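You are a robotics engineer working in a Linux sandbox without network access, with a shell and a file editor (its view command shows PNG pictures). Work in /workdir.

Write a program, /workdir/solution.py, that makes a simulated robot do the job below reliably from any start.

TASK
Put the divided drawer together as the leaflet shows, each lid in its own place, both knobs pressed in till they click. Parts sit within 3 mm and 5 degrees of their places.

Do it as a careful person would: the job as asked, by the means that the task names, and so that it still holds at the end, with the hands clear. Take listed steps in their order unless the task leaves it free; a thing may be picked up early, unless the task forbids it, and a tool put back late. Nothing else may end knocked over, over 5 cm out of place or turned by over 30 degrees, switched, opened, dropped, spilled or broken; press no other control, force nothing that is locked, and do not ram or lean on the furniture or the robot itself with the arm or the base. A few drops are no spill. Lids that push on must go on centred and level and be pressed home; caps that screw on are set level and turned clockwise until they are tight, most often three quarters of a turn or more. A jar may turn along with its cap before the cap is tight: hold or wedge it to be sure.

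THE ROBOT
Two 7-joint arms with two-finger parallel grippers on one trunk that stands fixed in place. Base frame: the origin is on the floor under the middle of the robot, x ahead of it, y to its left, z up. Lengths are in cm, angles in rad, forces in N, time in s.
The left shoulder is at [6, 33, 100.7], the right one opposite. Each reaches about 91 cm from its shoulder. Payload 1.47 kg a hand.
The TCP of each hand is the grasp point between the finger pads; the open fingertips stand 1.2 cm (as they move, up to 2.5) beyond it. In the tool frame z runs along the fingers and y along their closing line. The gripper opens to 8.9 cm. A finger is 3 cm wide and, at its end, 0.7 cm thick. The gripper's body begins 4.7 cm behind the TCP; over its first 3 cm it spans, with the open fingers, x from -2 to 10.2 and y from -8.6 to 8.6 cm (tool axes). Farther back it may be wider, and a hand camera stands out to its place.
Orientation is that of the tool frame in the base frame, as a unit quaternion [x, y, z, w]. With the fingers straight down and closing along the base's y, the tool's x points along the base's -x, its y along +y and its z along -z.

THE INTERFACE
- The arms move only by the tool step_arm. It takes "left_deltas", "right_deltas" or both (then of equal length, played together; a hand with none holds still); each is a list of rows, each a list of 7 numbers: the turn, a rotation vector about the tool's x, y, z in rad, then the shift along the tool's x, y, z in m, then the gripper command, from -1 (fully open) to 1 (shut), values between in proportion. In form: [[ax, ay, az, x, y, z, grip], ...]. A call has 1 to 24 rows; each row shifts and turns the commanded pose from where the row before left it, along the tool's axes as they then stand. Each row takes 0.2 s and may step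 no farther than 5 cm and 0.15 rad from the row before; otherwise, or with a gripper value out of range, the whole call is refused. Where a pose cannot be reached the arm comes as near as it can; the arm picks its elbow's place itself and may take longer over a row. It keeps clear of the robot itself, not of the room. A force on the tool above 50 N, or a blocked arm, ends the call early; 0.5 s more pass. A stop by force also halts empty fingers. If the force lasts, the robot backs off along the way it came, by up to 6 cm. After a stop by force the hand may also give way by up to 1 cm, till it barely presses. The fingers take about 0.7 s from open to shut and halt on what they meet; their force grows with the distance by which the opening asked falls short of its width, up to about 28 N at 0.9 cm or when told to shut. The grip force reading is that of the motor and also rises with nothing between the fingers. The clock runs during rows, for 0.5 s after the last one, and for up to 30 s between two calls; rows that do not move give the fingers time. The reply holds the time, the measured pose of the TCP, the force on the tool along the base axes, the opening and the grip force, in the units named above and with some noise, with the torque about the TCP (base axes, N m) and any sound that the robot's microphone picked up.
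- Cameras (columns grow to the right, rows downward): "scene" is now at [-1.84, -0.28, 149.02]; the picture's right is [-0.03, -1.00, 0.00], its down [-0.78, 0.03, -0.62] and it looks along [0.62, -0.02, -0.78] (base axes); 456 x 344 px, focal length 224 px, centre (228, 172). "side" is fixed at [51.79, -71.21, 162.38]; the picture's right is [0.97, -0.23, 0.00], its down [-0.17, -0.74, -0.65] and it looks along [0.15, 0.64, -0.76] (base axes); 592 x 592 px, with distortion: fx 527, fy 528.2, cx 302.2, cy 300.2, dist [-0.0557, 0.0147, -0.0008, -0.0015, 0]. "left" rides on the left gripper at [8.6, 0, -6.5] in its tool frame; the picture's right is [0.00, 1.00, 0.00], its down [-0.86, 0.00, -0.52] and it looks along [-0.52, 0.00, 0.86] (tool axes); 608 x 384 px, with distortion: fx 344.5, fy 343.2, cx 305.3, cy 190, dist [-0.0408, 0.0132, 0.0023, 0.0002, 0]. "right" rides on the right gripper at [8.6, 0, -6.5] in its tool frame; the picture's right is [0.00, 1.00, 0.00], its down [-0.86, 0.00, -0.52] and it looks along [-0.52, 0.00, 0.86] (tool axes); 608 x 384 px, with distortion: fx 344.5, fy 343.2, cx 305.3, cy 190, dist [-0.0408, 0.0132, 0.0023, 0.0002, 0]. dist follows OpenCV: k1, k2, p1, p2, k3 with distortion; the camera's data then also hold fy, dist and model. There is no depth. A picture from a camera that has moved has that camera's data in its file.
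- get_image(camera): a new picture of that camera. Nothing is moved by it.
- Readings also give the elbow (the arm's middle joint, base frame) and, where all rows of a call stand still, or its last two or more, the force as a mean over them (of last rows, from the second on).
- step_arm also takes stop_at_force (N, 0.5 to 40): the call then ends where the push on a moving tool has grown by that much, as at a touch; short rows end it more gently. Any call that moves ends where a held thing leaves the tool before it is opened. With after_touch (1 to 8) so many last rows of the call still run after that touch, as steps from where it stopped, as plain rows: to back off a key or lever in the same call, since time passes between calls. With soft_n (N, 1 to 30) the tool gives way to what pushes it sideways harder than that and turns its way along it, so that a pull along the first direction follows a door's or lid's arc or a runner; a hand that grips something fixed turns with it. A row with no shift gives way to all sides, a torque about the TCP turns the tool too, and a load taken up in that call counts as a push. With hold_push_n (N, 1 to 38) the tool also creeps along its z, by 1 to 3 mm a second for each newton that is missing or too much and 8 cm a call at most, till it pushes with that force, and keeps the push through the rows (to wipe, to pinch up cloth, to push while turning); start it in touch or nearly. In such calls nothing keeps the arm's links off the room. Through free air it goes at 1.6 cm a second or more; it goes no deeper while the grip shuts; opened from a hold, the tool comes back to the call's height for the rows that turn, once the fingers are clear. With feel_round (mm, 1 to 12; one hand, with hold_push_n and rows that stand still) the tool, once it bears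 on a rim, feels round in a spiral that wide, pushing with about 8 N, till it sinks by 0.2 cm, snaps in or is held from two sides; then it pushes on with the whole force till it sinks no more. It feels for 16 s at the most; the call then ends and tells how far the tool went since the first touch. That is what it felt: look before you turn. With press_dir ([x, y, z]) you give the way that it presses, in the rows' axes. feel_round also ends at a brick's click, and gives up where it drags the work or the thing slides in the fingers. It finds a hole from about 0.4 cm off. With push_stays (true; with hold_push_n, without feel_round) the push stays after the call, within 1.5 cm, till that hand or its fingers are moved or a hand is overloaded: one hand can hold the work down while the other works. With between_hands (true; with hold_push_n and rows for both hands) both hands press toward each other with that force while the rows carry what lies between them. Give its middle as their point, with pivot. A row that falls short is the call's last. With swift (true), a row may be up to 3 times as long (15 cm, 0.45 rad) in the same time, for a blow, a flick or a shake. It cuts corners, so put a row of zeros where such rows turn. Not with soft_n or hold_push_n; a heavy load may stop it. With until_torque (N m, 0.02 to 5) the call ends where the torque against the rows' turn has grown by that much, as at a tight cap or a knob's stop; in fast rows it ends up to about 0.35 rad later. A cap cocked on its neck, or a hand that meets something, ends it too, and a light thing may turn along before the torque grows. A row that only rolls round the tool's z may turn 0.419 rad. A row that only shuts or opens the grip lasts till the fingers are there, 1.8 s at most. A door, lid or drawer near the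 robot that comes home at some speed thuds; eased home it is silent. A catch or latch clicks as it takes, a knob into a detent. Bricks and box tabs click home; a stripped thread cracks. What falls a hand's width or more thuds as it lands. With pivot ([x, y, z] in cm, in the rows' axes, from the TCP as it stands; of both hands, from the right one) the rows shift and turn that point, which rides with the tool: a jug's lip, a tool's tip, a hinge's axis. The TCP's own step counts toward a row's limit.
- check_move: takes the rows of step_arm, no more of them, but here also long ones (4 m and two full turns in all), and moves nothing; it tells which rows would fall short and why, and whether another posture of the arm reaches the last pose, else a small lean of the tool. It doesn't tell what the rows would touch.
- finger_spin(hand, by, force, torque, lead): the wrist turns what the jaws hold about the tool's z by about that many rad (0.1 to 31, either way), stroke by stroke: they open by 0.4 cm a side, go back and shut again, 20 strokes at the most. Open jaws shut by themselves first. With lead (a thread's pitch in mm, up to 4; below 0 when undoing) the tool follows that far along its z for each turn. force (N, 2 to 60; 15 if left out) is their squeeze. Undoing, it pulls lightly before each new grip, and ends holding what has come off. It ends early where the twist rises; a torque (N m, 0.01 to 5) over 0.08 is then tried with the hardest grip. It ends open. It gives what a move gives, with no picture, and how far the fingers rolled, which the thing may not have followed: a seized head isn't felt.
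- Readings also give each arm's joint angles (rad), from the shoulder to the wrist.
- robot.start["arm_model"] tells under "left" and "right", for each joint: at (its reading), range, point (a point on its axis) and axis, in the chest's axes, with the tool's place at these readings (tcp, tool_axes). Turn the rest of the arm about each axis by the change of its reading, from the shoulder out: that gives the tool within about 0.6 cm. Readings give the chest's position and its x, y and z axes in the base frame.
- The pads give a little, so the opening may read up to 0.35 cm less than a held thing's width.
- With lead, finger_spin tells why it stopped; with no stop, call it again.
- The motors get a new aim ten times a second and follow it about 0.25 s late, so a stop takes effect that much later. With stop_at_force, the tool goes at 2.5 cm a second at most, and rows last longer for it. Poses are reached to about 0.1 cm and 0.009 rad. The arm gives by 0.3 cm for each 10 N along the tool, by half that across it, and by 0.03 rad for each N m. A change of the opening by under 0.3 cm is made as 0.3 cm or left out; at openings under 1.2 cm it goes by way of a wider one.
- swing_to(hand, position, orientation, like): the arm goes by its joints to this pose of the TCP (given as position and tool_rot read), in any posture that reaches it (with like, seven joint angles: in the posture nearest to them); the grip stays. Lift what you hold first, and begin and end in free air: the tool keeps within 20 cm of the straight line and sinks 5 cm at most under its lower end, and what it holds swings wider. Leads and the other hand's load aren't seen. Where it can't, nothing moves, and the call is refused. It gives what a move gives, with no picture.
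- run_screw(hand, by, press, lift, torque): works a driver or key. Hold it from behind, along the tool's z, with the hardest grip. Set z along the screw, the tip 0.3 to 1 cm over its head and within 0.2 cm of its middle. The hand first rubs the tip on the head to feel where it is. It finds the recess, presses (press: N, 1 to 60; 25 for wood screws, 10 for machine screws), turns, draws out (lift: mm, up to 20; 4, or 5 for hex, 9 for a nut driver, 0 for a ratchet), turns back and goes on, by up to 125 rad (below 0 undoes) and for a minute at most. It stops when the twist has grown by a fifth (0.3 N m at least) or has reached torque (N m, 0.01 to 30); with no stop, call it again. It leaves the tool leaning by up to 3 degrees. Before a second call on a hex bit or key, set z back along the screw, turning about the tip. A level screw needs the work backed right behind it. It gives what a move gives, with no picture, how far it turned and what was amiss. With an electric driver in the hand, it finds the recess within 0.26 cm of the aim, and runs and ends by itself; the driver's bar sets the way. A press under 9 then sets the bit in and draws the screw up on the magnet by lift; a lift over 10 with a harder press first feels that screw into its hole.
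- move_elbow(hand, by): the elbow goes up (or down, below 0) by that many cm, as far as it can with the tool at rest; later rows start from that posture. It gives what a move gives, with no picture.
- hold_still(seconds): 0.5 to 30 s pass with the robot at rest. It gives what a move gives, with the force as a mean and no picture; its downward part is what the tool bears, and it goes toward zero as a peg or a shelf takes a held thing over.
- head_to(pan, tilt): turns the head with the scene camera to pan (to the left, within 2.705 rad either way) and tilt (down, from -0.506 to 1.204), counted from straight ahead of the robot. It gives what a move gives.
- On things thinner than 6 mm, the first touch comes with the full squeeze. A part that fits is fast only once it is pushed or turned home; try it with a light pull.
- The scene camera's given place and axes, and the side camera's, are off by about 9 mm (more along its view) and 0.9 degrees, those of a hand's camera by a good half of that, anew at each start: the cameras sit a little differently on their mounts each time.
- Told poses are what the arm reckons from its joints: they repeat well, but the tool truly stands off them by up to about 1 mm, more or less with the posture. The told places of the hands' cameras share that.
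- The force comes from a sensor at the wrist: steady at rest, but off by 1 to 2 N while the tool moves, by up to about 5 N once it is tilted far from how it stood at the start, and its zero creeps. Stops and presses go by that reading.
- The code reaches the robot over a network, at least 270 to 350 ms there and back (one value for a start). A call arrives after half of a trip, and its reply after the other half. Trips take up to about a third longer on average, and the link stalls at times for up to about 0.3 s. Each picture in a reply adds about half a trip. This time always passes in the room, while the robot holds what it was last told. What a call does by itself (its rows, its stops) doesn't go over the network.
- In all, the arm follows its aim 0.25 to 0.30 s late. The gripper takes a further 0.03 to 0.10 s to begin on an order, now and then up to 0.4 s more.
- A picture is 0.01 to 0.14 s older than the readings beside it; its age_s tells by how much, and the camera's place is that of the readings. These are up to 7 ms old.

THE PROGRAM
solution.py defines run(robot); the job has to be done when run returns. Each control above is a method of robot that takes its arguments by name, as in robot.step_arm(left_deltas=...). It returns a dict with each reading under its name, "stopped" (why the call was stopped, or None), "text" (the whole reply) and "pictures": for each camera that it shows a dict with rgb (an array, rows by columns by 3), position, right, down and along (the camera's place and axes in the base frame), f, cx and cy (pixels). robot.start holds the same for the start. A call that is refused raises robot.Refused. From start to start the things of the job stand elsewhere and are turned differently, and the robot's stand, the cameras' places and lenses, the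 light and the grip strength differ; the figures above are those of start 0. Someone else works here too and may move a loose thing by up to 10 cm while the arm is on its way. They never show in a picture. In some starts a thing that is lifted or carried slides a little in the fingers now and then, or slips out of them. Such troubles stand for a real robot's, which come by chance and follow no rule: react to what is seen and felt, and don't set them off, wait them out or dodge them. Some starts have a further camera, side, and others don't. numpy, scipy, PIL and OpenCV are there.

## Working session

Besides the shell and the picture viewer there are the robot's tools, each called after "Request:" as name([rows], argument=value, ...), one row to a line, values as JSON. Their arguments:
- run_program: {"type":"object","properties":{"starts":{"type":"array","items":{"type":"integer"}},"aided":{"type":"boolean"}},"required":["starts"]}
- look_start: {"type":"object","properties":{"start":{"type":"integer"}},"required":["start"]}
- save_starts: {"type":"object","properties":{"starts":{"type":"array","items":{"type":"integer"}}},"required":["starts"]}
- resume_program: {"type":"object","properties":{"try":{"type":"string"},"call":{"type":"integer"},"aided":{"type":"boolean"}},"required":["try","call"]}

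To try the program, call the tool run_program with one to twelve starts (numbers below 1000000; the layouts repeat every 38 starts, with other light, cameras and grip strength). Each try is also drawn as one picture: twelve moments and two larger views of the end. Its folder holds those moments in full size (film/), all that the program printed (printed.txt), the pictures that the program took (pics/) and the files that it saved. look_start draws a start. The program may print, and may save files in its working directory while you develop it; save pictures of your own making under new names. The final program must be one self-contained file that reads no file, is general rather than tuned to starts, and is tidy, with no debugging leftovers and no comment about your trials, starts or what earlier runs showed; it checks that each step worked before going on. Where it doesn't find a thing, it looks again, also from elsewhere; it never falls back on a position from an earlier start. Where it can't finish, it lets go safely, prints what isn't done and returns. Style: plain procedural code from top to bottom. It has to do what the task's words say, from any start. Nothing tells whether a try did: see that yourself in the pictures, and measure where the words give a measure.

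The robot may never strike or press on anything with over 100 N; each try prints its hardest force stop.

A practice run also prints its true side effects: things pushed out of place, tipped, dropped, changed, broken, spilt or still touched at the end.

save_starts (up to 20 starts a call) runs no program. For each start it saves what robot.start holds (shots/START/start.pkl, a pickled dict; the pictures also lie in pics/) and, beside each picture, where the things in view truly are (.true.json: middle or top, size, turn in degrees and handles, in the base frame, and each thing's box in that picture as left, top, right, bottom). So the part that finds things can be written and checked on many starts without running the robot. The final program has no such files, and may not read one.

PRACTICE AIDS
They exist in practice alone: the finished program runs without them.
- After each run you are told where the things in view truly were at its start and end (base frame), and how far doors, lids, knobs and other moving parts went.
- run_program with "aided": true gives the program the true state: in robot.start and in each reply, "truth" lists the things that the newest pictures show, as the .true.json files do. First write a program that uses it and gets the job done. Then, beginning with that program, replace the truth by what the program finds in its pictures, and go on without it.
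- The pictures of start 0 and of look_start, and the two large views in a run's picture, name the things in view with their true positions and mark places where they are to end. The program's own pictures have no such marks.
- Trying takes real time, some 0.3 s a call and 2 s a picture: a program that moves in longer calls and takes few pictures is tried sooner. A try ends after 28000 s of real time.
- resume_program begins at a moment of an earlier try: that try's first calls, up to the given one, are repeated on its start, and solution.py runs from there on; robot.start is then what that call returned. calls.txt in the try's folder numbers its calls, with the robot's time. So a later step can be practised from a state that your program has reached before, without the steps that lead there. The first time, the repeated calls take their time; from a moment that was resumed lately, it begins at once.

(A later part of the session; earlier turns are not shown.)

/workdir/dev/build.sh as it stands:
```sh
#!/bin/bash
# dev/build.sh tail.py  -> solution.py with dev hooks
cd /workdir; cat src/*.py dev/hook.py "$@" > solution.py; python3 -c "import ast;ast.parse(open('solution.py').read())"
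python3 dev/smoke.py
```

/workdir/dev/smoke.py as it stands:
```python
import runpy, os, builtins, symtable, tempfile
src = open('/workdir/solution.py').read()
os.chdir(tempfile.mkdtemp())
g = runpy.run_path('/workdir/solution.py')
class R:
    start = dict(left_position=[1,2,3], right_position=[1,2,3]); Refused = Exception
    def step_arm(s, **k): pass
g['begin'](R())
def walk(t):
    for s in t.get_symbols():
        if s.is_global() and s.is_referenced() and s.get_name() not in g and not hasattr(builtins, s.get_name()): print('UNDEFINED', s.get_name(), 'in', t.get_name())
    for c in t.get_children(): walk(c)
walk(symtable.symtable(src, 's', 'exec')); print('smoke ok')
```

Request:
run_program(starts=[455,456,457,458,459,460,461,462,463,464,465,466])

```text
start 455: the program ran to its end; ended at 726 s after 280 calls; force stops 0; side effects: none; picture: runs/043_start455/film.png
truly, at the start (base frame, cm): drawer bottom middle [57.5, 3.3, 74.5], turned -56.0 degrees; left drawer side middle [62.7, 23.5, 78.1], turned -90.0 degrees; right drawer side middle [65.7, -21.5, 78.1], turned -90.0 degrees; drawer back middle [62.0, 37.0, 77.6], turned 0.0 degrees; oak drawer front middle [62.0, 42.0, 78.1], turned 0.0 degrees; long divider middle [62.0, 32.5, 76.6], turned 0.0 degrees; long divider middle [62.0, 28.0, 76.6], turned 0.0 degrees; short divider middle [65.0, -26.0, 76.6], turned 0.0 degrees; short divider middle [65.0, -30.5, 76.6], turned 0.0 degrees; short divider middle [65.0, -35.0, 76.6], turned 0.0 degrees; short divider middle [65.0, -39.5, 76.6], turned 0.0 degrees; walnut lid middle [48.9, -32.6, 75.3], turned -111.0 degrees; maple lid middle [49.2, -42.1, 75.3], turned -127.0 degrees; cherry lid middle [49.0, -24.5, 75.3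], turned -85.0 degrees; walnut knob middle [48.1, -12.9, 76.9], turned -90.0 degrees; walnut knob middle [48.1, -18.1, 76.9], turned -90.0 degrees
truly, at the end (base frame, cm): drawer bottom middle [53.5, 5.3, 74.5], turned -88.0 degrees; left drawer side middle [53.1, 18.6, 77.5], turned -88.0 degrees; right drawer side middle [53.7, -8.1, 77.5], turned -88.0 degrees; drawer back middle [62.2, 39.4, 79.0], turned 0.0 degrees; oak drawer front middle [62.0, 41.9, 78.1], turned 0.0 degrees; long divider middle [62.0, 32.5, 76.6], turned 0.0 degrees; long divider middle [62.0, 28.0, 76.6], turned 0.0 degrees; short divider middle [65.0, -26.0, 76.6], turned 0.0 degrees; short divider middle [65.0, -30.5, 76.6], turned 0.0 degrees; short divider middle [65.0, -35.0, 76.6], turned 0.0 degrees; short divider middle [65.0, -39.5, 76.6], turned 0.0 degrees; walnut lid middle [48.9, -32.6, 75.3], turned -111.0 degrees; maple lid middle [49.2, -42.1, 75.3], turned -127.0 degrees; cherry lid middle [49.0, -24.5, 75.3], turned -85.0 degrees; walnut knob middle [48.1, -12.9, 76.9], turned -90.0 degrees; walnut knob middle [48.1, -18.1, 76.9], turned -90.0 degrees
Not finished: the fingers found nothing to drag. Not in place: back, front, long divider 1, long divider 2, short divider 1, short divider 2, short divider 3, short divider 4, maple lid, walnut lid, cherry lid, left knob, right knob

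start 456: the program ran to its end; ended at 1364 s after 515 calls; force stops 0; side effects: none; picture: runs/043_start456/film.png
truly, at the start (base frame, cm): drawer bottom middle [73.4, 10.9, 74.5], turned 27.0 degrees; left drawer side middle [72.7, 28.5, 78.1], turned -90.0 degrees; right drawer side middle [75.7, -16.5, 78.1], turned -90.0 degrees; drawer back middle [72.0, 42.0, 77.6], turned 0.0 degrees; oak drawer front middle [72.0, 47.0, 78.1], turned 0.0 degrees; long divider middle [72.0, 37.5, 76.6], turned 0.0 degrees; long divider middle [72.0, 33.0, 76.6], turned 0.0 degrees; short divider middle [75.0, -21.0, 76.6], turned 0.0 degrees; short divider middle [75.0, -25.5, 76.6], turned 0.0 degrees; short divider middle [75.0, -30.0, 76.6], turned 0.0 degrees; short divider middle [75.0, -34.5, 76.6], turned 0.0 degrees; walnut lid middle [58.2, -42.0, 75.3], turned 77.0 degrees; maple lid middle [61.2, -33.3, 75.3], turned 172.0 degrees; cherry lid middle [88.2, -10.6, 75.3], turned 14.0 degrees; walnut knob middle [58.1, -7.9, 76.9], turned -90.0 degrees; walnut knob middle [58.1, -13.1, 76.9], turned -90.0 degrees
truly, at the end (base frame, cm): drawer bottom middle [63.7, 9.4, 74.5], turned 93.0 degrees; left drawer side middle [63.2, 22.7, 77.5], turned -88.0 degrees; right drawer side middle [64.0, -3.8, 77.5], turned -88.0 degrees; drawer back middle [70.9, 9.8, 78.0], turned -88.0 degrees; oak drawer front middle [54.4, 9.1, 77.5], turned -88.0 degrees; long divider middle [65.5, 9.5, 77.0], turned -88.0 degrees; long divider middle [60.3, 9.3, 77.0], turned -88.0 degrees; short divider middle [62.7, 17.2, 77.0], turned 2.0 degrees; short divider middle [72.9, -4.5, 76.0], turned 4.0 degrees; short divider middle [75.0, -30.0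, 76.6], turned 0.0 degrees; short divider middle [75.0, -34.5, 76.6], turned 0.0 degrees; walnut lid middle [58.2, -42.0, 75.3], turned 77.0 degrees; maple lid middle [61.2, -33.3, 75.3], turned 172.0 degrees; cherry lid middle [88.2, -10.6, 75.3], turned 14.0 degrees; walnut knob middle [58.1, -7.9, 76.9], turned -90.0 degrees; walnut knob middle [58.1, -13.1, 76.9], turned -90.0 degrees
Not finished: there is no spot to set the short divider 2 down. Not in place: short divider 2, short divider 3, short divider 4, maple lid, walnut lid, cherry lid, left knob, right knob

start 457: the program ran to its end; ended at 1579 s after 759 calls; force stops 0; side effects: none; picture: runs/043_start457/film.png
truly, at the start (base frame, cm): drawer bottom middle [55.5, 7.3, 74.5], turned -68.0 degrees; left drawer side middle [57.7, 28.5, 78.1], turned -90.0 degrees; right drawer side middle [60.7, -16.5, 78.1], turned -90.0 degrees; drawer back middle [57.0, 42.0, 77.6], turned 0.0 degrees; oak drawer front middle [57.0, 47.0, 78.1], turned 0.0 degrees; long divider middle [57.0, 37.5, 76.6], turned 0.0 degrees; long divider middle [57.0, 33.0, 76.6], turned 0.0 degrees; short divider middle [60.0, -21.0, 76.6], turned 0.0 degrees; short divider middle [60.0, -25.5, 76.6], turned 0.0 degrees; short divider middle [60.0, -30.0, 76.6], turned 0.0 degrees; short divider middle [60.0, -34.5, 76.6], turned 0.0 degrees; walnut lid middle [74.0, -42.7, 75.3], turned -168.0 degrees; maple lid middle [44.4, -36.1, 75.3], turned -10.0 degrees; cherry lid middle [53.2, -41.2, 75.3], turned 24.0 degrees; walnut knob middle [43.1, -7.9, 76.9], turned -90.0 degrees; walnut knob middle [43.1, -13.1, 76.9], turned -90.0 degrees
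truly, at the end (base frame, cm): drawer bottom middle [59.4, 10.8, 74.5], turned -90.0 degrees; left drawer side middle [59.7, 24.0, 77.5], turned -90.0 degrees; right drawer side middle [59.6, -2.5, 77.5], turned -90.0 degrees; drawer back middle [67.0, 10.8, 78.0], turned -90.0 degrees; oak drawer front middle [50.4, 10.8, 77.5], turned -90.0 degrees; long divider middle [61.6, 10.8, 77.0], turned -90.0 degrees; long divider middle [56.4, 10.8, 77.0], turned -90.0 degrees; short divider middle [59.0, 18.6, 77.0], turned 0.0 degrees; short divider middle [59.0, 13.4, 77.0], turned 0.0 degrees; short divider middle [59.0, 8.2, 77.0], turned 0.0 degrees; short divider middle [58.9, 3.0, 77.0], turned 0.0 degrees; walnut lid middle [59.0, 16.0, 79.6], turned -90.0 degrees; maple lid middle [59.0, 10.8, 79.6], turned 90.0 degrees; cherry lid middle [58.9, 5.6, 79.6], turned 0.0 degrees; walnut knob middle [48.7, 5.6, 77.8], turned -90.0 degrees; walnut knob middle [48.8, 16.0, 77.8], turned -90.0 degrees
The drawer is put together.

start 458: the program ran to its end; ended at 1493 s after 752 calls; force stops 0; side effects: none; picture: runs/043_start458/film.png
truly, at the start (base frame, cm): drawer bottom middle [63.7, 2.1, 74.5], turned 122.0 degrees; left drawer side middle [62.7, 28.5, 78.1], turned -90.0 degrees; right drawer side middle [65.7, -16.5, 78.1], turned -90.0 degrees; drawer back middle [62.0, 42.0, 77.6], turned 0.0 degrees; oak drawer front middle [62.0, 47.0, 78.1], turned 0.0 degrees; long divider middle [62.0, 37.5, 76.6], turned 0.0 degrees; long divider middle [62.0, 33.0, 76.6], turned 0.0 degrees; short divider middle [65.0, -21.0, 76.6], turned 0.0 degrees; short divider middle [65.0, -25.5, 76.6], turned 0.0 degrees; short divider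 middle [65.0, -30.0, 76.6], turned 0.0 degrees; short divider middle [65.0, -34.5, 76.6], turned 0.0 degrees; walnut lid middle [55.1, -42.7, 75.3], turned 47.0 degrees; maple lid middle [72.0, -45.9, 75.3], turned -22.0 degrees; cherry lid middle [47.9, -25.0, 75.3], turned -100.0 degrees; walnut knob middle [48.1, -7.9, 76.9], turned -90.0 degrees; walnut knob middle [48.1, -13.1, 76.9], turned -90.0 degrees
truly, at the end (base frame, cm): drawer bottom middle [64.3, 10.4, 74.5], turned 91.0 degrees; left drawer side middle [64.2, 23.7, 77.5], turned -89.0 degrees; right drawer side middle [64.9, -2.8, 77.5], turned -89.0 degrees; drawer back middle [71.9, 10.6, 78.0], turned -88.0 degrees; oak drawer front middle [55.3, 10.2, 77.5], turned -89.0 degrees; long divider middle [66.5, 10.5, 77.0], turned -88.0 degrees; long divider middle [61.3, 10.3, 77.0], turned -88.0 degrees; short divider middle [63.6, 18.2, 77.0], turned 1.0 degrees; short divider middle [63.8, 13.0, 77.0], turned 1.0 degrees; short divider middle [63.9, 7.8, 77.0], turned 1.0 degrees; short divider middle [64.1, 2.6, 77.0], turned 1.0 degrees; walnut lid middle [63.7, 15.6, 79.6], turned 91.0 degrees; maple lid middle [63.9, 10.4, 79.6], turned 1.0 degrees; cherry lid middle [64.0, 5.2, 79.6], turned -88.0 degrees; walnut knob middle [53.8, 5.0, 77.8], turned -89.0 degrees; walnut knob middle [53.5, 15.4, 77.8], turned -89.0 degrees
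The drawer is put together.

start 459: the program ran to its end; ended at 1536 s after 754 calls; force stops 0; side effects: none; picture: runs/043_start459/film.png
truly, at the start (base frame, cm): drawer bottom middle [73.5, 14.7, 74.5], turned -92.0 degrees; left drawer side middle [67.7, 38.5, 78.1], turned -90.0 degrees; right drawer side middle [70.7, -6.5, 78.1], turned -90.0 degrees; drawer back middle [67.0, 52.0, 77.6], turned 0.0 degrees; oak drawer front middle [67.0, 57.0, 78.1], turned 0.0 degrees; long divider middle [67.0, 47.5, 76.6], turned 0.0 degrees; long divider middle [67.0, 43.0, 76.6], turned 0.0 degrees; short divider middle [70.0, -11.0, 76.6], turned 0.0 degrees; short divider middle [70.0, -15.5, 76.6], turned 0.0 degrees; short divider middle [70.0, -20.0, 76.6], turned 0.0 degrees; short divider middle [70.0, -24.5, 76.6], turned 0.0 degrees; walnut lid middle [57.9, -33.7, 75.3], turned -39.0 degrees; maple lid middle [71.9, -32.5, 75.3], turned 29.0 degrees; cherry lid middle [55.8, 20.5, 75.3], turned -113.0 degrees; walnut knob middle [53.1, 2.1, 76.9], turned -90.0 degrees; walnut knob middle [53.1, -3.1, 76.9], turned -90.0 degrees
truly, at the end (base frame, cm): drawer bottom middle [69.3, 20.6, 74.5], turned -89.0 degrees; left drawer side middle [69.3, 33.9, 77.5], turned -89.0 degrees; right drawer side middle [69.9, 7.3, 77.5], turned -89.0 degrees; drawer back middle [77.0, 20.7, 78.0], turned -89.0 degrees; oak drawer front middle [60.4, 20.4, 77.5], turned -89.0 degrees; long divider middle [71.6, 20.6, 77.0], turned -89.0 degrees; long divider middle [66.4, 20.5, 77.0], turned -89.0 degrees; short divider middle [68.7, 28.4, 77.0], turned 1.0 degrees; short divider middle [68.9, 23.2, 77.0], turned 1.0 degrees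; short divider middle [69.0, 18.0, 77.0], turned 1.0 degrees; short divider middle [69.1, 12.8, 77.0], turned 1.0 degrees; walnut lid middle [68.8, 25.8, 79.6], turned 1.0 degrees; maple lid middle [69.0, 20.6, 79.6], turned 91.0 degrees; cherry lid middle [69.1, 15.4, 79.6], turned -89.0 degrees; walnut knob middle [58.6, 25.6, 77.8], turned -89.0 degrees; walnut knob middle [58.8, 15.2, 77.8], turned -89.0 degrees
The drawer is put together.

start 460: the program ran to its end; ended at 1686 s after 807 calls; force stops 0; side effects: none; picture: runs/043_start460/film.png
truly, at the start (base frame, cm): drawer bottom middle [67.1, 12.2, 74.5], turned 173.0 degrees; left drawer side middle [67.7, 28.5, 78.1], turned -90.0 degrees; right drawer side middle [70.7, -16.5, 78.1], turned -90.0 degrees; drawer back middle [67.0, 42.0, 77.6], turned 0.0 degrees; oak drawer front middle [67.0, 47.0, 78.1], turned 0.0 degrees; long divider middle [67.0, 37.5, 76.6], turned 0.0 degrees; long divider middle [67.0, 33.0, 76.6], turned 0.0 degrees; short divider middle [70.0, -21.0, 76.6], turned 0.0 degrees; short divider middle [70.0, -25.5, 76.6], turned 0.0 degrees; short divider middle [70.0, -30.0, 76.6], turned 0.0 degrees; short divider middle [70.0, -34.5, 76.6], turned 0.0 degrees; walnut lid middle [74.9, -43.3, 75.3], turned 6.0 degrees; maple lid middle [55.7, -23.8, 75.3], turned -139.0 degrees; cherry lid middle [64.0, -10.2, 75.3], turned 28.0 degrees; walnut knob middle [53.1, -7.9, 76.9], turned -90.0 degrees; walnut knob middle [53.1, -13.1, 76.9], turned -90.0 degrees
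truly, at the end (base frame, cm): drawer bottom middle [69.6, 10.2, 74.5], turned 91.0 degrees; left drawer side middle [69.5, 23.5, 77.5], turned -89.0 degrees; right drawer side middle [70.2, -3.0, 77.5], turned -89.0 degrees; drawer back middle [77.3, 10.4, 78.0], turned -88.0 degrees; oak drawer front middle [60.7, 10.0, 77.5], turned -89.0 degrees; long divider middle [71.8, 10.2, 77.0], turned -89.0 degrees; long divider middle [66.6, 10.1, 77.0], turned -89.0 degrees; short divider middle [69.0, 18.0, 77.0], turned 1.0 degrees; short divider middle [69.2, 12.8, 77.0], turned 1.0 degrees; short divider middle [69.3, 7.6, 77.0], turned 1.0 degrees; short divider middle [69.4, 2.4, 77.0], turned 1.0 degrees; walnut lid middle [69.1, 15.4, 79.6], turned 1.0 degrees; maple lid middle [69.3, 10.2, 79.6], turned -179.0 degrees; cherry lid middle [69.4, 5.0, 79.6], turned 1.0 degrees; walnut knob middle [59.2, 4.8, 77.8], turned -89.0 degrees; walnut knob middle [58.9, 15.2, 77.8], turned -89.0 degrees
The drawer is put together.

start 461: the program ran to its end; ended at 1776 s after 841 calls; force stops 0; side effects: none; picture: runs/043_start461/film.png
truly, at the start (base frame, cm): drawer bottom middle [71.1, 12.6, 74.5], turned 141.0 degrees; left drawer side middle [72.7, 33.5, 78.1], turned -90.0 degrees; right drawer side middle [75.7, -11.5, 78.1], turned -90.0 degrees; drawer back middle [72.0, 47.0, 77.6], turned 0.0 degrees; oak drawer front middle [72.0, 52.0, 78.1], turned 0.0 degrees; long divider middle [72.0, 42.5, 76.6], turned 0.0 degrees; long divider middle [72.0, 38.0, 76.6], turned 0.0 degrees; short divider middle [75.0, -16.0, 76.6], turned 0.0 degrees; short divider middle [75.0, -20.5, 76.6], turned 0.0 degrees; short divider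 middle [75.0, -25.0, 76.6], turned 0.0 degrees; short divider middle [75.0, -29.5, 76.6], turned 0.0 degrees; walnut lid middle [57.3, -24.6, 75.3], turned -66.0 degrees; maple lid middle [58.6, -36.1, 75.3], turned 59.0 degrees; cherry lid middle [59.5, -15.1, 75.3], turned 149.0 degrees; walnut knob middle [58.1, -2.9, 76.9], turned -90.0 degrees; walnut knob middle [58.1, -8.1, 76.9], turned -90.0 degrees
truly, at the end (base frame, cm): drawer bottom middle [74.4, 15.1, 74.5], turned 88.0 degrees; left drawer side middle [75.2, 28.4, 77.5], turned -92.0 degrees; right drawer side middle [74.2, 1.9, 77.5], turned -92.0 degrees; drawer back middle [82.1, 14.9, 78.0], turned -92.0 degrees; oak drawer front middle [65.5, 15.5, 77.5], turned -92.0 degrees; long divider middle [76.6, 15.1, 77.0], turned -92.0 degrees; long divider middle [71.4, 15.3, 77.0], turned -92.0 degrees; short divider middle [74.3, 23.0, 77.0], turned 178.0 degrees; short divider middle [74.1, 17.8, 77.0], turned -2.0 degrees; short divider middle [73.9, 12.6, 77.0], turned -2.0 degrees; short divider middle [73.7, 7.4, 77.0], turned -2.0 degrees; walnut lid middle [74.2, 20.4, 79.6], turned -2.0 degrees; maple lid middle [74.0, 15.2, 79.6], turned 88.0 degrees; cherry lid middle [73.8, 10.0, 79.6], turned 178.0 degrees; walnut knob middle [64.0, 20.8, 77.8], turned -92.0 degrees; walnut knob middle [63.6, 10.4, 77.8], turned -92.0 degrees
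The drawer is put together.

start 462: the program ran to its end; ended at 3828 s after 1728 calls; force stops 0; side effects: none; picture: runs/043_start462/film.png
truly, at the start (base frame, cm): drawer bottom middle [62.4, 5.2, 74.5], turned 150.0 degrees; left drawer side middle [67.7, 28.5, 78.1], turned -90.0 degrees; right drawer side middle [70.7, -16.5, 78.1], turned -90.0 degrees; drawer back middle [67.0, 42.0, 77.6], turned 0.0 degrees; oak drawer front middle [67.0, 47.0, 78.1], turned 0.0 degrees; long divider middle [67.0, 37.5, 76.6], turned 0.0 degrees; long divider middle [67.0, 33.0, 76.6], turned 0.0 degrees; short divider middle [70.0, -21.0, 76.6], turned 0.0 degrees; short divider middle [70.0, -25.5, 76.6], turned 0.0 degrees; short divider middle [70.0, -30.0, 76.6], turned 0.0 degrees; short divider middle [70.0, -34.5, 76.6], turned 0.0 degrees; walnut lid middle [55.9, -38.8, 75.3], turned -104.0 degrees; maple lid middle [75.4, -40.8, 75.3], turned -161.0 degrees; cherry lid middle [56.0, -20.8, 75.3], turned -61.0 degrees; walnut knob middle [53.1, -7.9, 76.9], turned -90.0 degrees; walnut knob middle [53.1, -13.1, 76.9], turned -90.0 degrees
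truly, at the end (base frame, cm): drawer bottom middle [58.5, 10.3, 74.5], turned 92.0 degrees; left drawer side middle [58.1, 23.7, 77.5], turned -87.0 degrees; right drawer side middle [59.0, -2.9, 77.5], turned -88.0 degrees; drawer back middle [65.9, 10.7, 78.0], turned -88.0 degrees; oak drawer front middle [49.4, 10.0, 77.5], turned -88.0 degrees; long divider middle [60.5, 10.5, 77.0], turned -88.0 degrees; long divider middle [55.2, 10.3, 77.0], turned -88.0 degrees; short divider middle [57.6, 18.2, 77.0], turned 2.0 degrees; short divider middle [57.8, 13.0, 77.0], turned 2.0 degrees; short divider middle [57.9, 7.8, 77.0], turned 2.0 degrees; short divider middle [58.1, 2.6, 77.0], turned 2.0 degrees; walnut lid middle [58.7, -29.9, 75.3], turned -91.0 degrees; maple lid middle [57.9, 10.4, 79.6], turned -178.0 degrees; cherry lid middle [56.0, -20.8, 75.3], turned -61.0 degrees; walnut knob middle [53.1, -7.9, 76.9], turned -90.0 degrees; walnut knob middle [53.1, -13.1, 76.9], turned -90.0 degrees
Not finished: the walnut lid could not be stood up. Not in place: walnut lid, cherry lid, left knob, right knob

start 463: the program ran to its end; ended at 1559 s after 777 calls; force stops 0; side effects: none; picture: runs/043_start463/film.png
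truly, at the start (base frame, cm): drawer bottom middle [55.1, 2.4, 74.5], turned 124.0 degrees; left drawer side middle [62.7, 23.5, 78.1], turned -90.0 degrees; right drawer side middle [65.7, -21.5, 78.1], turned -90.0 degrees; drawer back middle [62.0, 37.0, 77.6], turned 0.0 degrees; oak drawer front middle [62.0, 42.0, 78.1], turned 0.0 degrees; long divider middle [62.0, 32.5, 76.6], turned 0.0 degrees; long divider middle [62.0, 28.0, 76.6], turned 0.0 degrees; short divider middle [65.0, -26.0, 76.6], turned 0.0 degrees; short divider middle [65.0, -30.5, 76.6], turned 0.0 degrees; short divider middle [65.0, -35.0, 76.6], turned 0.0 degrees; short divider middle [65.0, -39.5, 76.6], turned 0.0 degrees; walnut lid middle [64.4, -51.2, 75.3], turned -74.0 degrees; maple lid middle [47.3, -33.5, 75.3], turned 67.0 degrees; cherry lid middle [77.0, 6.7, 75.3], turned 78.0 degrees; walnut knob middle [48.1, -12.9, 76.9], turned -90.0 degrees; walnut knob middle [48.1, -18.1, 76.9], turned -90.0 degrees
truly, at the end (base frame, cm): drawer bottom middle [64.3, 6.2, 74.5], turned 90.0 degrees; left drawer side middle [64.6, 19.5, 77.5], turned -91.0 degrees; right drawer side middle [64.5, -7.1, 77.5], turned -91.0 degrees; drawer back middle [71.9, 6.1, 78.0], turned -90.0 degrees; oak drawer front middle [55.3, 6.3, 77.5], turned -90.0 degrees; long divider middle [66.5, 6.2, 77.0], turned -90.0 degrees; long divider middle [61.3, 6.2, 77.0], turned -90.0 degrees; short divider middle [63.9, 14.0, 77.0], turned -1.0 degrees; short divider middle [63.9, 8.8, 77.0], turned -1.0 degrees; short divider middle [63.9, 3.6, 77.0], turned -1.0 degrees; short divider middle [63.8, -1.6, 77.0], turned -1.0 degrees; walnut lid middle [63.9, 11.4, 79.6], turned -91.0 degrees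; maple lid middle [63.9, 6.2, 79.6], turned 90.0 degrees; cherry lid middle [63.8, 1.0, 79.6], turned 90.0 degrees; walnut knob middle [53.6, 1.1, 77.8], turned -90.0 degrees; walnut knob middle [53.7, 11.5, 77.8], turned -90.0 degrees
The drawer is put together.

start 464: the program ran to its end; ended at 1888 s after 858 calls; force stops 0; side effects: none; picture: runs/043_start464/film.png
truly, at the start (base frame, cm): drawer bottom middle [65.0, 8.0, 74.5], turned -179.0 degrees; left drawer side middle [67.7, 18.5, 78.1], turned -90.0 degrees; right drawer side middle [70.7, -26.5, 78.1], turned -90.0 degrees; drawer back middle [67.0, 32.0, 77.6], turned 0.0 degrees; oak drawer front middle [67.0, 37.0, 78.1], turned 0.0 degrees; long divider middle [67.0, 27.5, 76.6], turned 0.0 degrees; long divider middle [67.0, 23.0, 76.6], turned 0.0 degrees; short divider middle [70.0, -31.0, 76.6], turned 0.0 degrees; short divider middle [70.0, -35.5, 76.6], turned 0.0 degrees; short divider middle [70.0, -40.0, 76.6], turned 0.0 degrees; short divider middle [70.0, -44.5, 76.6], turned 0.0 degrees; walnut lid middle [63.8, -6.1, 75.3], turned 38.0 degrees; maple lid middle [64.5, -54.8, 75.3], turned 81.0 degrees; cherry lid middle [55.2, -43.1, 75.3], turned 115.0 degrees; walnut knob middle [53.1, -17.9, 76.9], turned -90.0 degrees; walnut knob middle [53.1, -23.1, 76.9], turned -90.0 degrees
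truly, at the end (base frame, cm): drawer bottom middle [69.2, 0.1, 74.5], turned 90.0 degrees; left drawer side middle [69.5, 13.4, 77.5], turned -90.0 degrees; right drawer side middle [69.4, -13.1, 77.5], turned -90.0 degrees; drawer back middle [76.8, 0.1, 78.0], turned -90.0 degrees; oak drawer front middle [60.2, 0.2, 77.5], turned -90.0 degrees; long divider middle [71.4, 0.1, 77.0], turned -90.0 degrees; long divider middle [66.2, 0.1, 77.0], turned -90.0 degrees; short divider middle [68.8, 7.9, 77.0], turned 0.0 degrees; short divider middle [68.8, 2.7, 77.0], turned 0.0 degrees; short divider middle [68.8, -2.5, 77.0], turned 0.0 degrees; short divider middle [68.8, -7.7, 77.0], turned 0.0 degrees; walnut lid middle [68.8, 5.3, 79.6], turned 0.0 degrees; maple lid middle [68.8, 0.1, 79.6], turned 89.0 degrees; cherry lid middle [68.8, -5.1, 79.6], turned 90.0 degrees; walnut knob middle [58.5, -5.0, 77.8], turned -90.0 degrees; walnut knob middle [58.6, 5.4, 77.8], turned -90.0 degrees
The drawer is put together.

start 465: the program ran to its end; ended at 1736 s after 842 calls; force stops 0; side effects: none; picture: runs/043_start465/film.png
truly, at the start (base frame, cm): drawer bottom middle [62.3, 8.3, 74.5], turned -164.0 degrees; left drawer side middle [62.7, 23.5, 78.1], turned -90.0 degrees; right drawer side middle [65.7, -21.5, 78.1], turned -90.0 degrees; drawer back middle [62.0, 37.0, 77.6], turned 0.0 degrees; oak drawer front middle [62.0, 42.0, 78.1], turned 0.0 degrees; long divider middle [62.0, 32.5, 76.6], turned 0.0 degrees; long divider middle [62.0, 28.0, 76.6], turned 0.0 degrees; short divider middle [65.0, -26.0, 76.6], turned 0.0 degrees; short divider middle [65.0, -30.5, 76.6], turned 0.0 degrees; short divider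 middle [65.0, -35.0, 76.6], turned 0.0 degrees; short divider middle [65.0, -39.5, 76.6], turned 0.0 degrees; walnut lid middle [50.4, -41.9, 75.3], turned -124.0 degrees; maple lid middle [70.3, -13.3, 75.3], turned 76.0 degrees; cherry lid middle [60.1, -48.7, 75.3], turned 18.0 degrees; walnut knob middle [48.1, -12.9, 76.9], turned -90.0 degrees; walnut knob middle [48.1, -18.1, 76.9], turned -90.0 degrees
truly, at the end (base frame, cm): drawer bottom middle [64.0, 5.7, 74.5], turned 90.0 degrees; left drawer side middle [64.3, 19.0, 77.5], turned -90.0 degrees; right drawer side middle [64.3, -7.6, 77.5], turned -90.0 degrees; drawer back middle [71.7, 5.7, 78.0], turned -90.0 degrees; oak drawer front middle [55.0, 5.8, 77.5], turned -90.0 degrees; long divider middle [66.2, 5.7, 77.0], turned -90.0 degrees; long divider middle [61.0, 5.7, 77.0], turned -90.0 degrees; short divider middle [63.6, 13.5, 77.0], turned 0.0 degrees; short divider middle [63.6, 8.3, 77.0], turned 0.0 degrees; short divider middle [63.6, 3.1, 77.0], turned 0.0 degrees; short divider middle [63.6, -2.1, 77.0], turned 0.0 degrees; walnut lid middle [63.6, 10.9, 79.6], turned -90.0 degrees; maple lid middle [63.6, 5.7, 79.6], turned 90.0 degrees; cherry lid middle [63.6, 0.5, 79.6], turned 0.0 degrees; walnut knob middle [53.4, 0.6, 77.8], turned -90.0 degrees; walnut knob middle [53.4, 11.0, 77.8], turned -90.0 degrees
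The drawer is put together.

start 466: the program ran to its end; ended at 1527 s after 745 calls; force stops 0; side effects: none; picture: runs/043_start466/film.png
truly, at the start (base frame, cm): drawer bottom middle [70.2, 1.9, 74.5], turned -99.0 degrees; left drawer side middle [62.7, 23.5, 78.1], turned -90.0 degrees; right drawer side middle [65.7, -21.5, 78.1], turned -90.0 degrees; drawer back middle [62.0, 37.0, 77.6], turned 0.0 degrees; oak drawer front middle [62.0, 42.0, 78.1], turned 0.0 degrees; long divider middle [62.0, 32.5, 76.6], turned 0.0 degrees; long divider middle [62.0, 28.0, 76.6], turned 0.0 degrees; short divider middle [65.0, -26.0, 76.6], turned 0.0 degrees; short divider middle [65.0, -30.5, 76.6], turned 0.0 degrees; short divider middle [65.0, -35.0, 76.6], turned 0.0 degrees; short divider middle [65.0, -39.5, 76.6], turned 0.0 degrees; walnut lid middle [47.9, -33.2, 75.3], turned -73.0 degrees; maple lid middle [71.8, -48.8, 75.3], turned -16.0 degrees; cherry lid middle [53.9, -46.8, 75.3], turned 152.0 degrees; walnut knob middle [48.1, -12.9, 76.9], turned -90.0 degrees; walnut knob middle [48.1, -18.1, 76.9], turned -90.0 degrees
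truly, at the end (base frame, cm): drawer bottom middle [64.6, 5.7, 74.5], turned -89.0 degrees; left drawer side middle [64.6, 19.0, 77.5], turned -89.0 degrees; right drawer side middle [65.1, -7.5, 77.5], turned -89.0 degrees; drawer back middle [72.2, 5.8, 78.0], turned -89.0 degrees; oak drawer front middle [55.6, 5.6, 77.5], turned -89.0 degrees; long divider middle [66.8, 5.8, 77.0], turned -89.0 degrees; long divider middle [61.6, 5.6, 77.0], turned -89.0 degrees; short divider middle [64.0, 13.5, 77.0], turned 1.0 degrees; short divider middle [64.1, 8.3, 77.0], turned 1.0 degrees; short divider middle [64.2, 3.1, 77.0], turned 1.0 degrees; short divider middle [64.3, -2.1, 77.0], turned 1.0 degrees; walnut lid middle [64.1, 10.9, 79.6], turned -89.0 degrees; maple lid middle [64.2, 5.7, 79.6], turned 1.0 degrees; cherry lid middle [64.3, 0.5, 79.6], turned -179.0 degrees; walnut knob middle [54.0, 0.3, 77.8], turned -89.0 degrees; walnut knob middle [53.9, 10.7, 77.8], turned -89.0 degrees
The drawer is put together.
```

View /workdir/runs/043_start455/film.png

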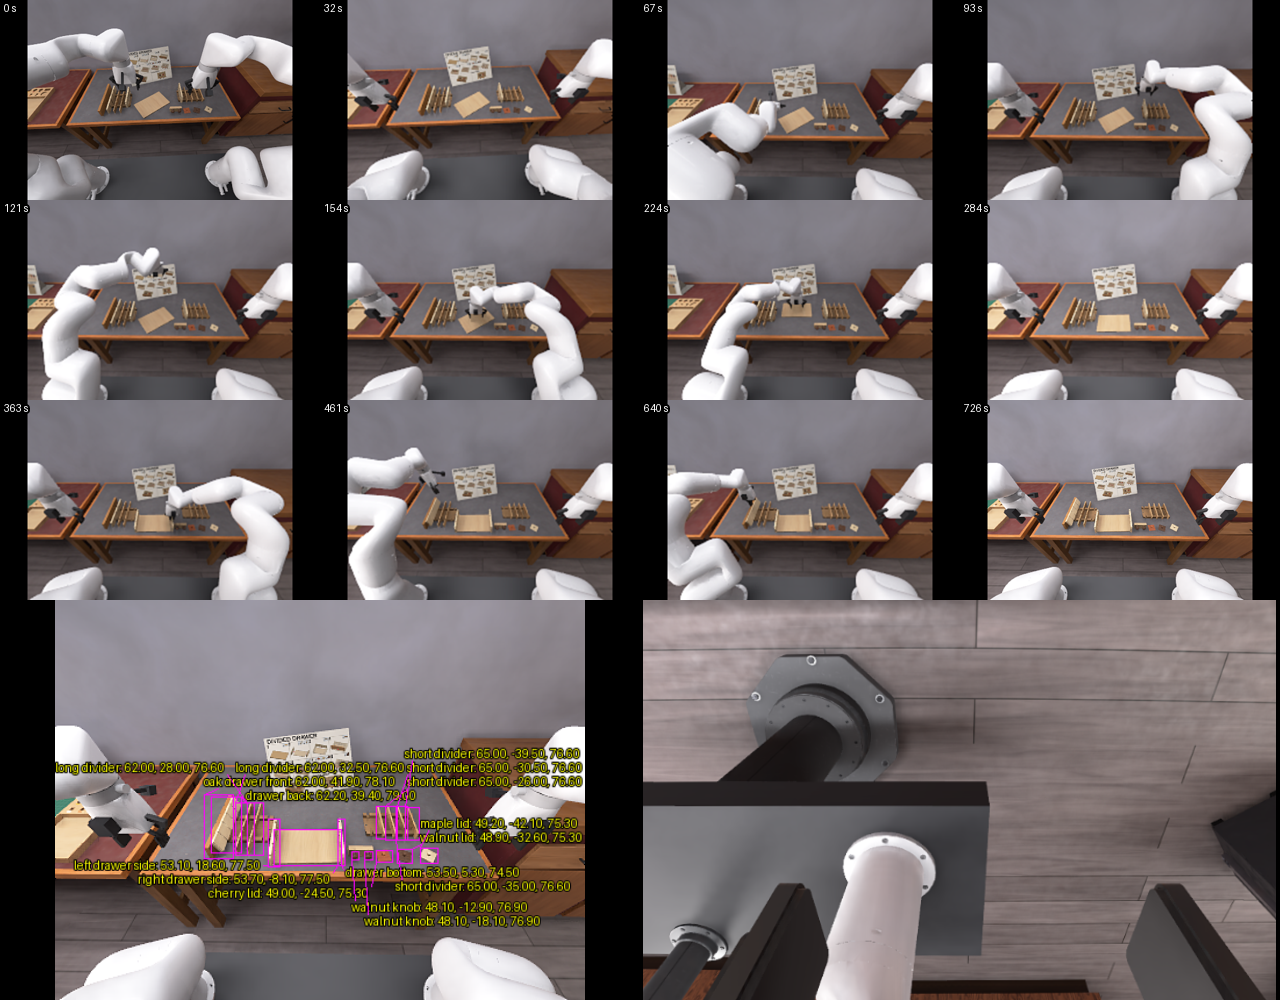

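```bash
cd /workdir; ls runs/043_start455 runs/043_start455/pics | head -20; ls runs/043_start455/pics/*.png | tail -40 | xargs -n1 basename | tr '\n' ' '; sed -n '170,280p' runs/043_start455/calls.txt | cut -c1-110 | grep -v "step_arm$" | head -30
```

```text
runs/043_start455:
calls.txt
film
film.png
pics
printed.txt
solution.py

runs/043_start455/pics:
000_left.json
000_left.png
000_right.json
000_right.png
000_scene.json
000_scene.png
000_side.json
000_side.png
005_left.json
005_left.png
010_right.json
124_left.png 133_left.png 139_left.png 145_left.png 149_left.png 151_left.png 153_left.png 161_left.png 167_right.png 173_right.png 176_right.png 178_right.png 181_right.png 188_right.png 194_left.png 200_left.png 209_left.png 211_left.png 214_left.png 224_left.png 226_left.png 229_left.png 239_left.png 241_left.png 244_left.png 254_left.png 256_left.png 260_left.png 269_left.png 272_left.png 275_left.png 285_left.png 287_left.png 289_left.png 299_left.png 301_left.png 304_left.png 314_left.png 316_left.png 319_left.png 172 412.9 s get_image
174 417.2 s get_image
177 424.4 s get_image
186 450.9 s get_image
188 455.2 s get_image
190 461.3 s get_image
196 485.8 s swing_to
199 490.8 s get_image
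201 495.1 s get_image
204 502.2 s get_image
210 526.1 s swing_to
213 531.1 s get_image
215 535.4 s get_image
218 542.6 s get_image
224 566.1 s swing_to
227 571.0 s get_image
229 575.4 s get_image
232 582.5 s get_image
238 606.2 s swing_to
241 611.2 s get_image
243 615.5 s get_image
245 621.4 s get_image
251 644.7 s swing_to
254 649.7 s get_image
256 654.0 s get_image
259 661.1 s get_image
265 684.7 s swing_to
268 689.7 s get_image
270 694.0 s get_image
273 701.1 s get_image
```

```bash
cd /workdir; python3 - <<'E'
import cv2,numpy as np
ims=[cv2.imread(f'runs/043_start455/pics/{n}_left.png') for n in (200,209,211,214)]
cv2.imwrite('v/a.png',np.vstack([np.hstack(ims[:2]),np.hstack(ims[2:])]))
E
dev/build.sh dev/r0.py
```

```text
UNDEFINED k in top
smoke ok
```

View /workdir/v/a.png

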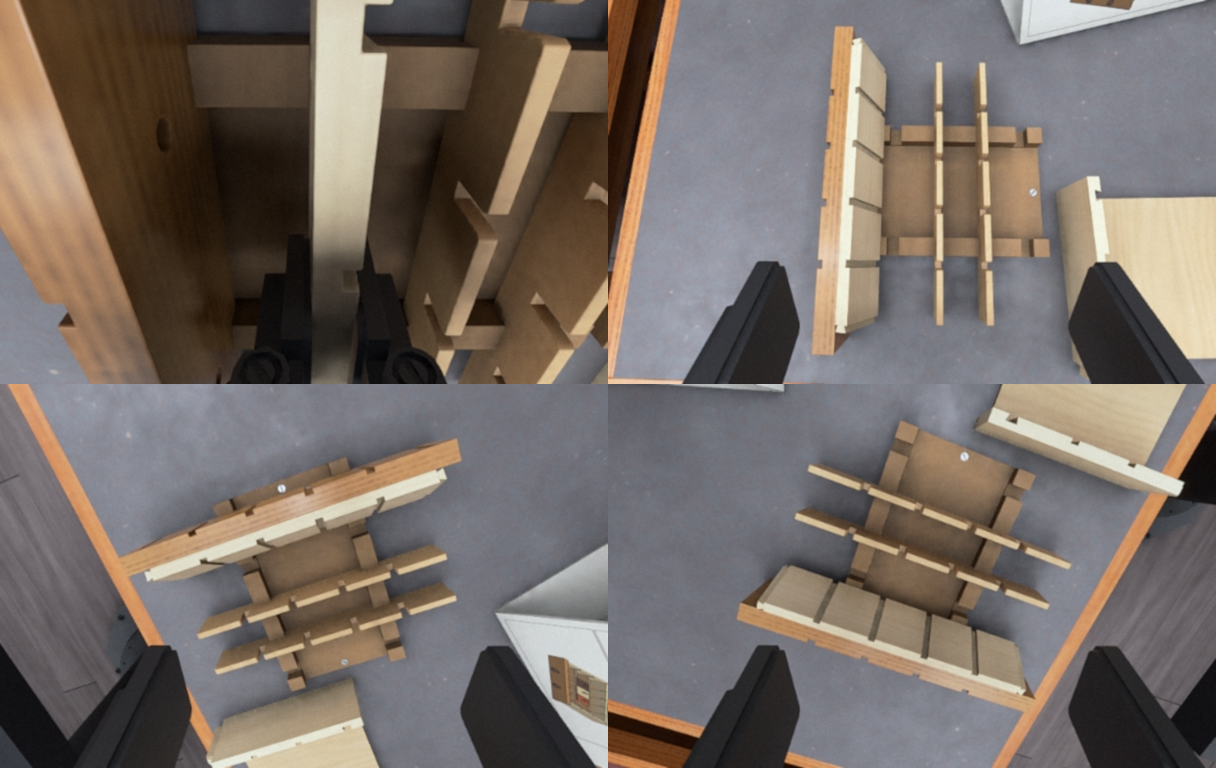

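Request:
run_program(starts=[455,456,462])

```text
start 455: the program ran to its end; ended at 1575 s after 796 calls; force stops 0; side effects: none; picture: runs/044_start455/film.png
truly, at the start (base frame, cm): drawer bottom middle [57.5, 3.3, 74.5], turned -56.0 degrees; left drawer side middle [62.7, 23.5, 78.1], turned -90.0 degrees; right drawer side middle [65.7, -21.5, 78.1], turned -90.0 degrees; drawer back middle [62.0, 37.0, 77.6], turned 0.0 degrees; oak drawer front middle [62.0, 42.0, 78.1], turned 0.0 degrees; long divider middle [62.0, 32.5, 76.6], turned 0.0 degrees; long divider middle [62.0, 28.0, 76.6], turned 0.0 degrees; short divider middle [65.0, -26.0, 76.6], turned 0.0 degrees; short divider middle [65.0, -30.5, 76.6], turned 0.0 degrees; short divider middle [65.0, -35.0, 76.6], turned 0.0 degrees; short divider middle [65.0, -39.5, 76.6], turned 0.0 degrees; walnut lid middle [48.9, -32.6, 75.3], turned -111.0 degrees; maple lid middle [49.2, -42.1, 75.3], turned -127.0 degrees; cherry lid middle [49.0, -24.5, 75.3], turned -85.0 degrees; walnut knob middle [48.1, -12.9, 76.9], turned -90.0 degrees; walnut knob middle [48.1, -18.1, 76.9], turned -90.0 degrees
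truly, at the end (base frame, cm): drawer bottom middle [64.1, 5.6, 74.5], turned -90.0 degrees; left drawer side middle [64.4, 18.8, 77.5], turned -90.0 degrees; right drawer side middle [64.4, -7.6, 77.5], turned -90.0 degrees; drawer back middle [71.8, 5.6, 78.0], turned -90.0 degrees; oak drawer front middle [55.2, 5.6, 77.5], turned -90.0 degrees; long divider middle [66.3, 5.6, 77.0], turned -90.0 degrees; long divider middle [61.1, 5.6, 77.0], turned -90.0 degrees; short divider middle [63.7, 13.4, 77.0], turned 0.0 degrees; short divider middle [63.7, 8.2, 77.0], turned 0.0 degrees; short divider middle [63.7, 3.0, 77.0], turned 0.0 degrees; short divider middle [63.7, -2.2, 77.0], turned 0.0 degrees; walnut lid middle [63.7, 10.8, 79.6], turned -90.0 degrees; maple lid middle [63.7, 5.6, 79.6], turned -90.0 degrees; cherry lid middle [63.7, 0.4, 79.6], turned -90.0 degrees; walnut knob middle [53.5, 0.4, 77.8], turned -90.0 degrees; walnut knob middle [53.5, 10.8, 77.8], turned -90.0 degrees
The drawer is put together.

start 456: the program ran to its end; ended at 1725 s after 826 calls; force stops 0; side effects: none; picture: runs/044_start456/film.png
truly, at the start (base frame, cm): drawer bottom middle [73.4, 10.9, 74.5], turned 27.0 degrees; left drawer side middle [72.7, 28.5, 78.1], turned -90.0 degrees; right drawer side middle [75.7, -16.5, 78.1], turned -90.0 degrees; drawer back middle [72.0, 42.0, 77.6], turned 0.0 degrees; oak drawer front middle [72.0, 47.0, 78.1], turned 0.0 degrees; long divider middle [72.0, 37.5, 76.6], turned 0.0 degrees; long divider middle [72.0, 33.0, 76.6], turned 0.0 degrees; short divider middle [75.0, -21.0, 76.6], turned 0.0 degrees; short divider middle [75.0, -25.5, 76.6], turned 0.0 degrees; short divider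 middle [75.0, -30.0, 76.6], turned 0.0 degrees; short divider middle [75.0, -34.5, 76.6], turned 0.0 degrees; walnut lid middle [58.2, -42.0, 75.3], turned 77.0 degrees; maple lid middle [61.2, -33.3, 75.3], turned 172.0 degrees; cherry lid middle [88.2, -10.6, 75.3], turned 14.0 degrees; walnut knob middle [58.1, -7.9, 76.9], turned -90.0 degrees; walnut knob middle [58.1, -13.1, 76.9], turned -90.0 degrees
truly, at the end (base frame, cm): drawer bottom middle [74.5, 10.2, 74.5], turned 91.0 degrees; left drawer side middle [74.5, 23.4, 77.5], turned -89.0 degrees; right drawer side middle [75.1, -3.1, 77.5], turned -89.0 degrees; drawer back middle [82.2, 10.3, 78.0], turned -89.0 degrees; oak drawer front middle [65.6, 10.0, 77.5], turned -89.0 degrees; long divider middle [76.7, 10.2, 77.0], turned -89.0 degrees; long divider middle [71.5, 10.1, 77.0], turned -89.0 degrees; short divider middle [73.9, 18.0, 77.0], turned 1.0 degrees; short divider middle [74.0, 12.8, 77.0], turned 1.0 degrees; short divider middle [74.2, 7.6, 77.0], turned 1.0 degrees; short divider middle [74.3, 2.4, 77.0], turned 1.0 degrees; walnut lid middle [74.0, 15.3, 79.6], turned 91.0 degrees; maple lid middle [74.1, 10.1, 79.6], turned -179.0 degrees; cherry lid middle [74.3, 5.0, 79.6], turned 1.0 degrees; walnut knob middle [64.0, 4.7, 77.8], turned -89.0 degrees; walnut knob middle [63.8, 15.1, 77.8], turned -89.0 degrees
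The drawer is put together.

start 462: the program ran to its end; ended at 1722 s after 824 calls; force stops 0; side effects: none; picture: runs/044_start462/film.png
truly, at the start (base frame, cm): drawer bottom middle [62.4, 5.2, 74.5], turned 150.0 degrees; left drawer side middle [67.7, 28.5, 78.1], turned -90.0 degrees; right drawer side middle [70.7, -16.5, 78.1], turned -90.0 degrees; drawer back middle [67.0, 42.0, 77.6], turned 0.0 degrees; oak drawer front middle [67.0, 47.0, 78.1], turned 0.0 degrees; long divider middle [67.0, 37.5, 76.6], turned 0.0 degrees; long divider middle [67.0, 33.0, 76.6], turned 0.0 degrees; short divider middle [70.0, -21.0, 76.6], turned 0.0 degrees; short divider middle [70.0, -25.5, 76.6], turned 0.0 degrees; short divider middle [70.0, -30.0, 76.6], turned 0.0 degrees; short divider middle [70.0, -34.5, 76.6], turned 0.0 degrees; walnut lid middle [55.9, -38.8, 75.3], turned -104.0 degrees; maple lid middle [75.4, -40.8, 75.3], turned -161.0 degrees; cherry lid middle [56.0, -20.8, 75.3], turned -61.0 degrees; walnut knob middle [53.1, -7.9, 76.9], turned -90.0 degrees; walnut knob middle [53.1, -13.1, 76.9], turned -90.0 degrees
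truly, at the end (base frame, cm): drawer bottom middle [69.1, 10.6, 74.5], turned 91.0 degrees; left drawer side middle [69.1, 23.9, 77.5], turned -89.0 degrees; right drawer side middle [69.6, -2.7, 77.5], turned -89.0 degrees; drawer back middle [76.7, 10.8, 78.0], turned -89.0 degrees; oak drawer front middle [60.2, 10.4, 77.5], turned -89.0 degrees; long divider middle [71.3, 10.7, 77.0], turned -89.0 degrees; long divider middle [66.1, 10.5, 77.0], turned -89.0 degrees; short divider middle [68.6, 18.4, 77.0], turned 1.0 degrees; short divider middle [68.7, 13.2, 77.0], turned 1.0 degrees; short divider middle [68.7, 8.0, 77.0], turned 1.0 degrees; short divider middle [68.9, 2.8, 77.0], turned 1.0 degrees; walnut lid middle [68.6, 15.8, 79.6], turned -89.0 degrees; maple lid middle [68.7, 10.7, 79.6], turned -179.0 degrees; cherry lid middle [68.8, 5.4, 79.6], turned -89.0 degrees; walnut knob middle [58.6, 5.2, 77.8], turned -89.0 degrees; walnut knob middle [58.4, 15.6, 77.8], turned -89.0 degrees
The drawer is put together.
```

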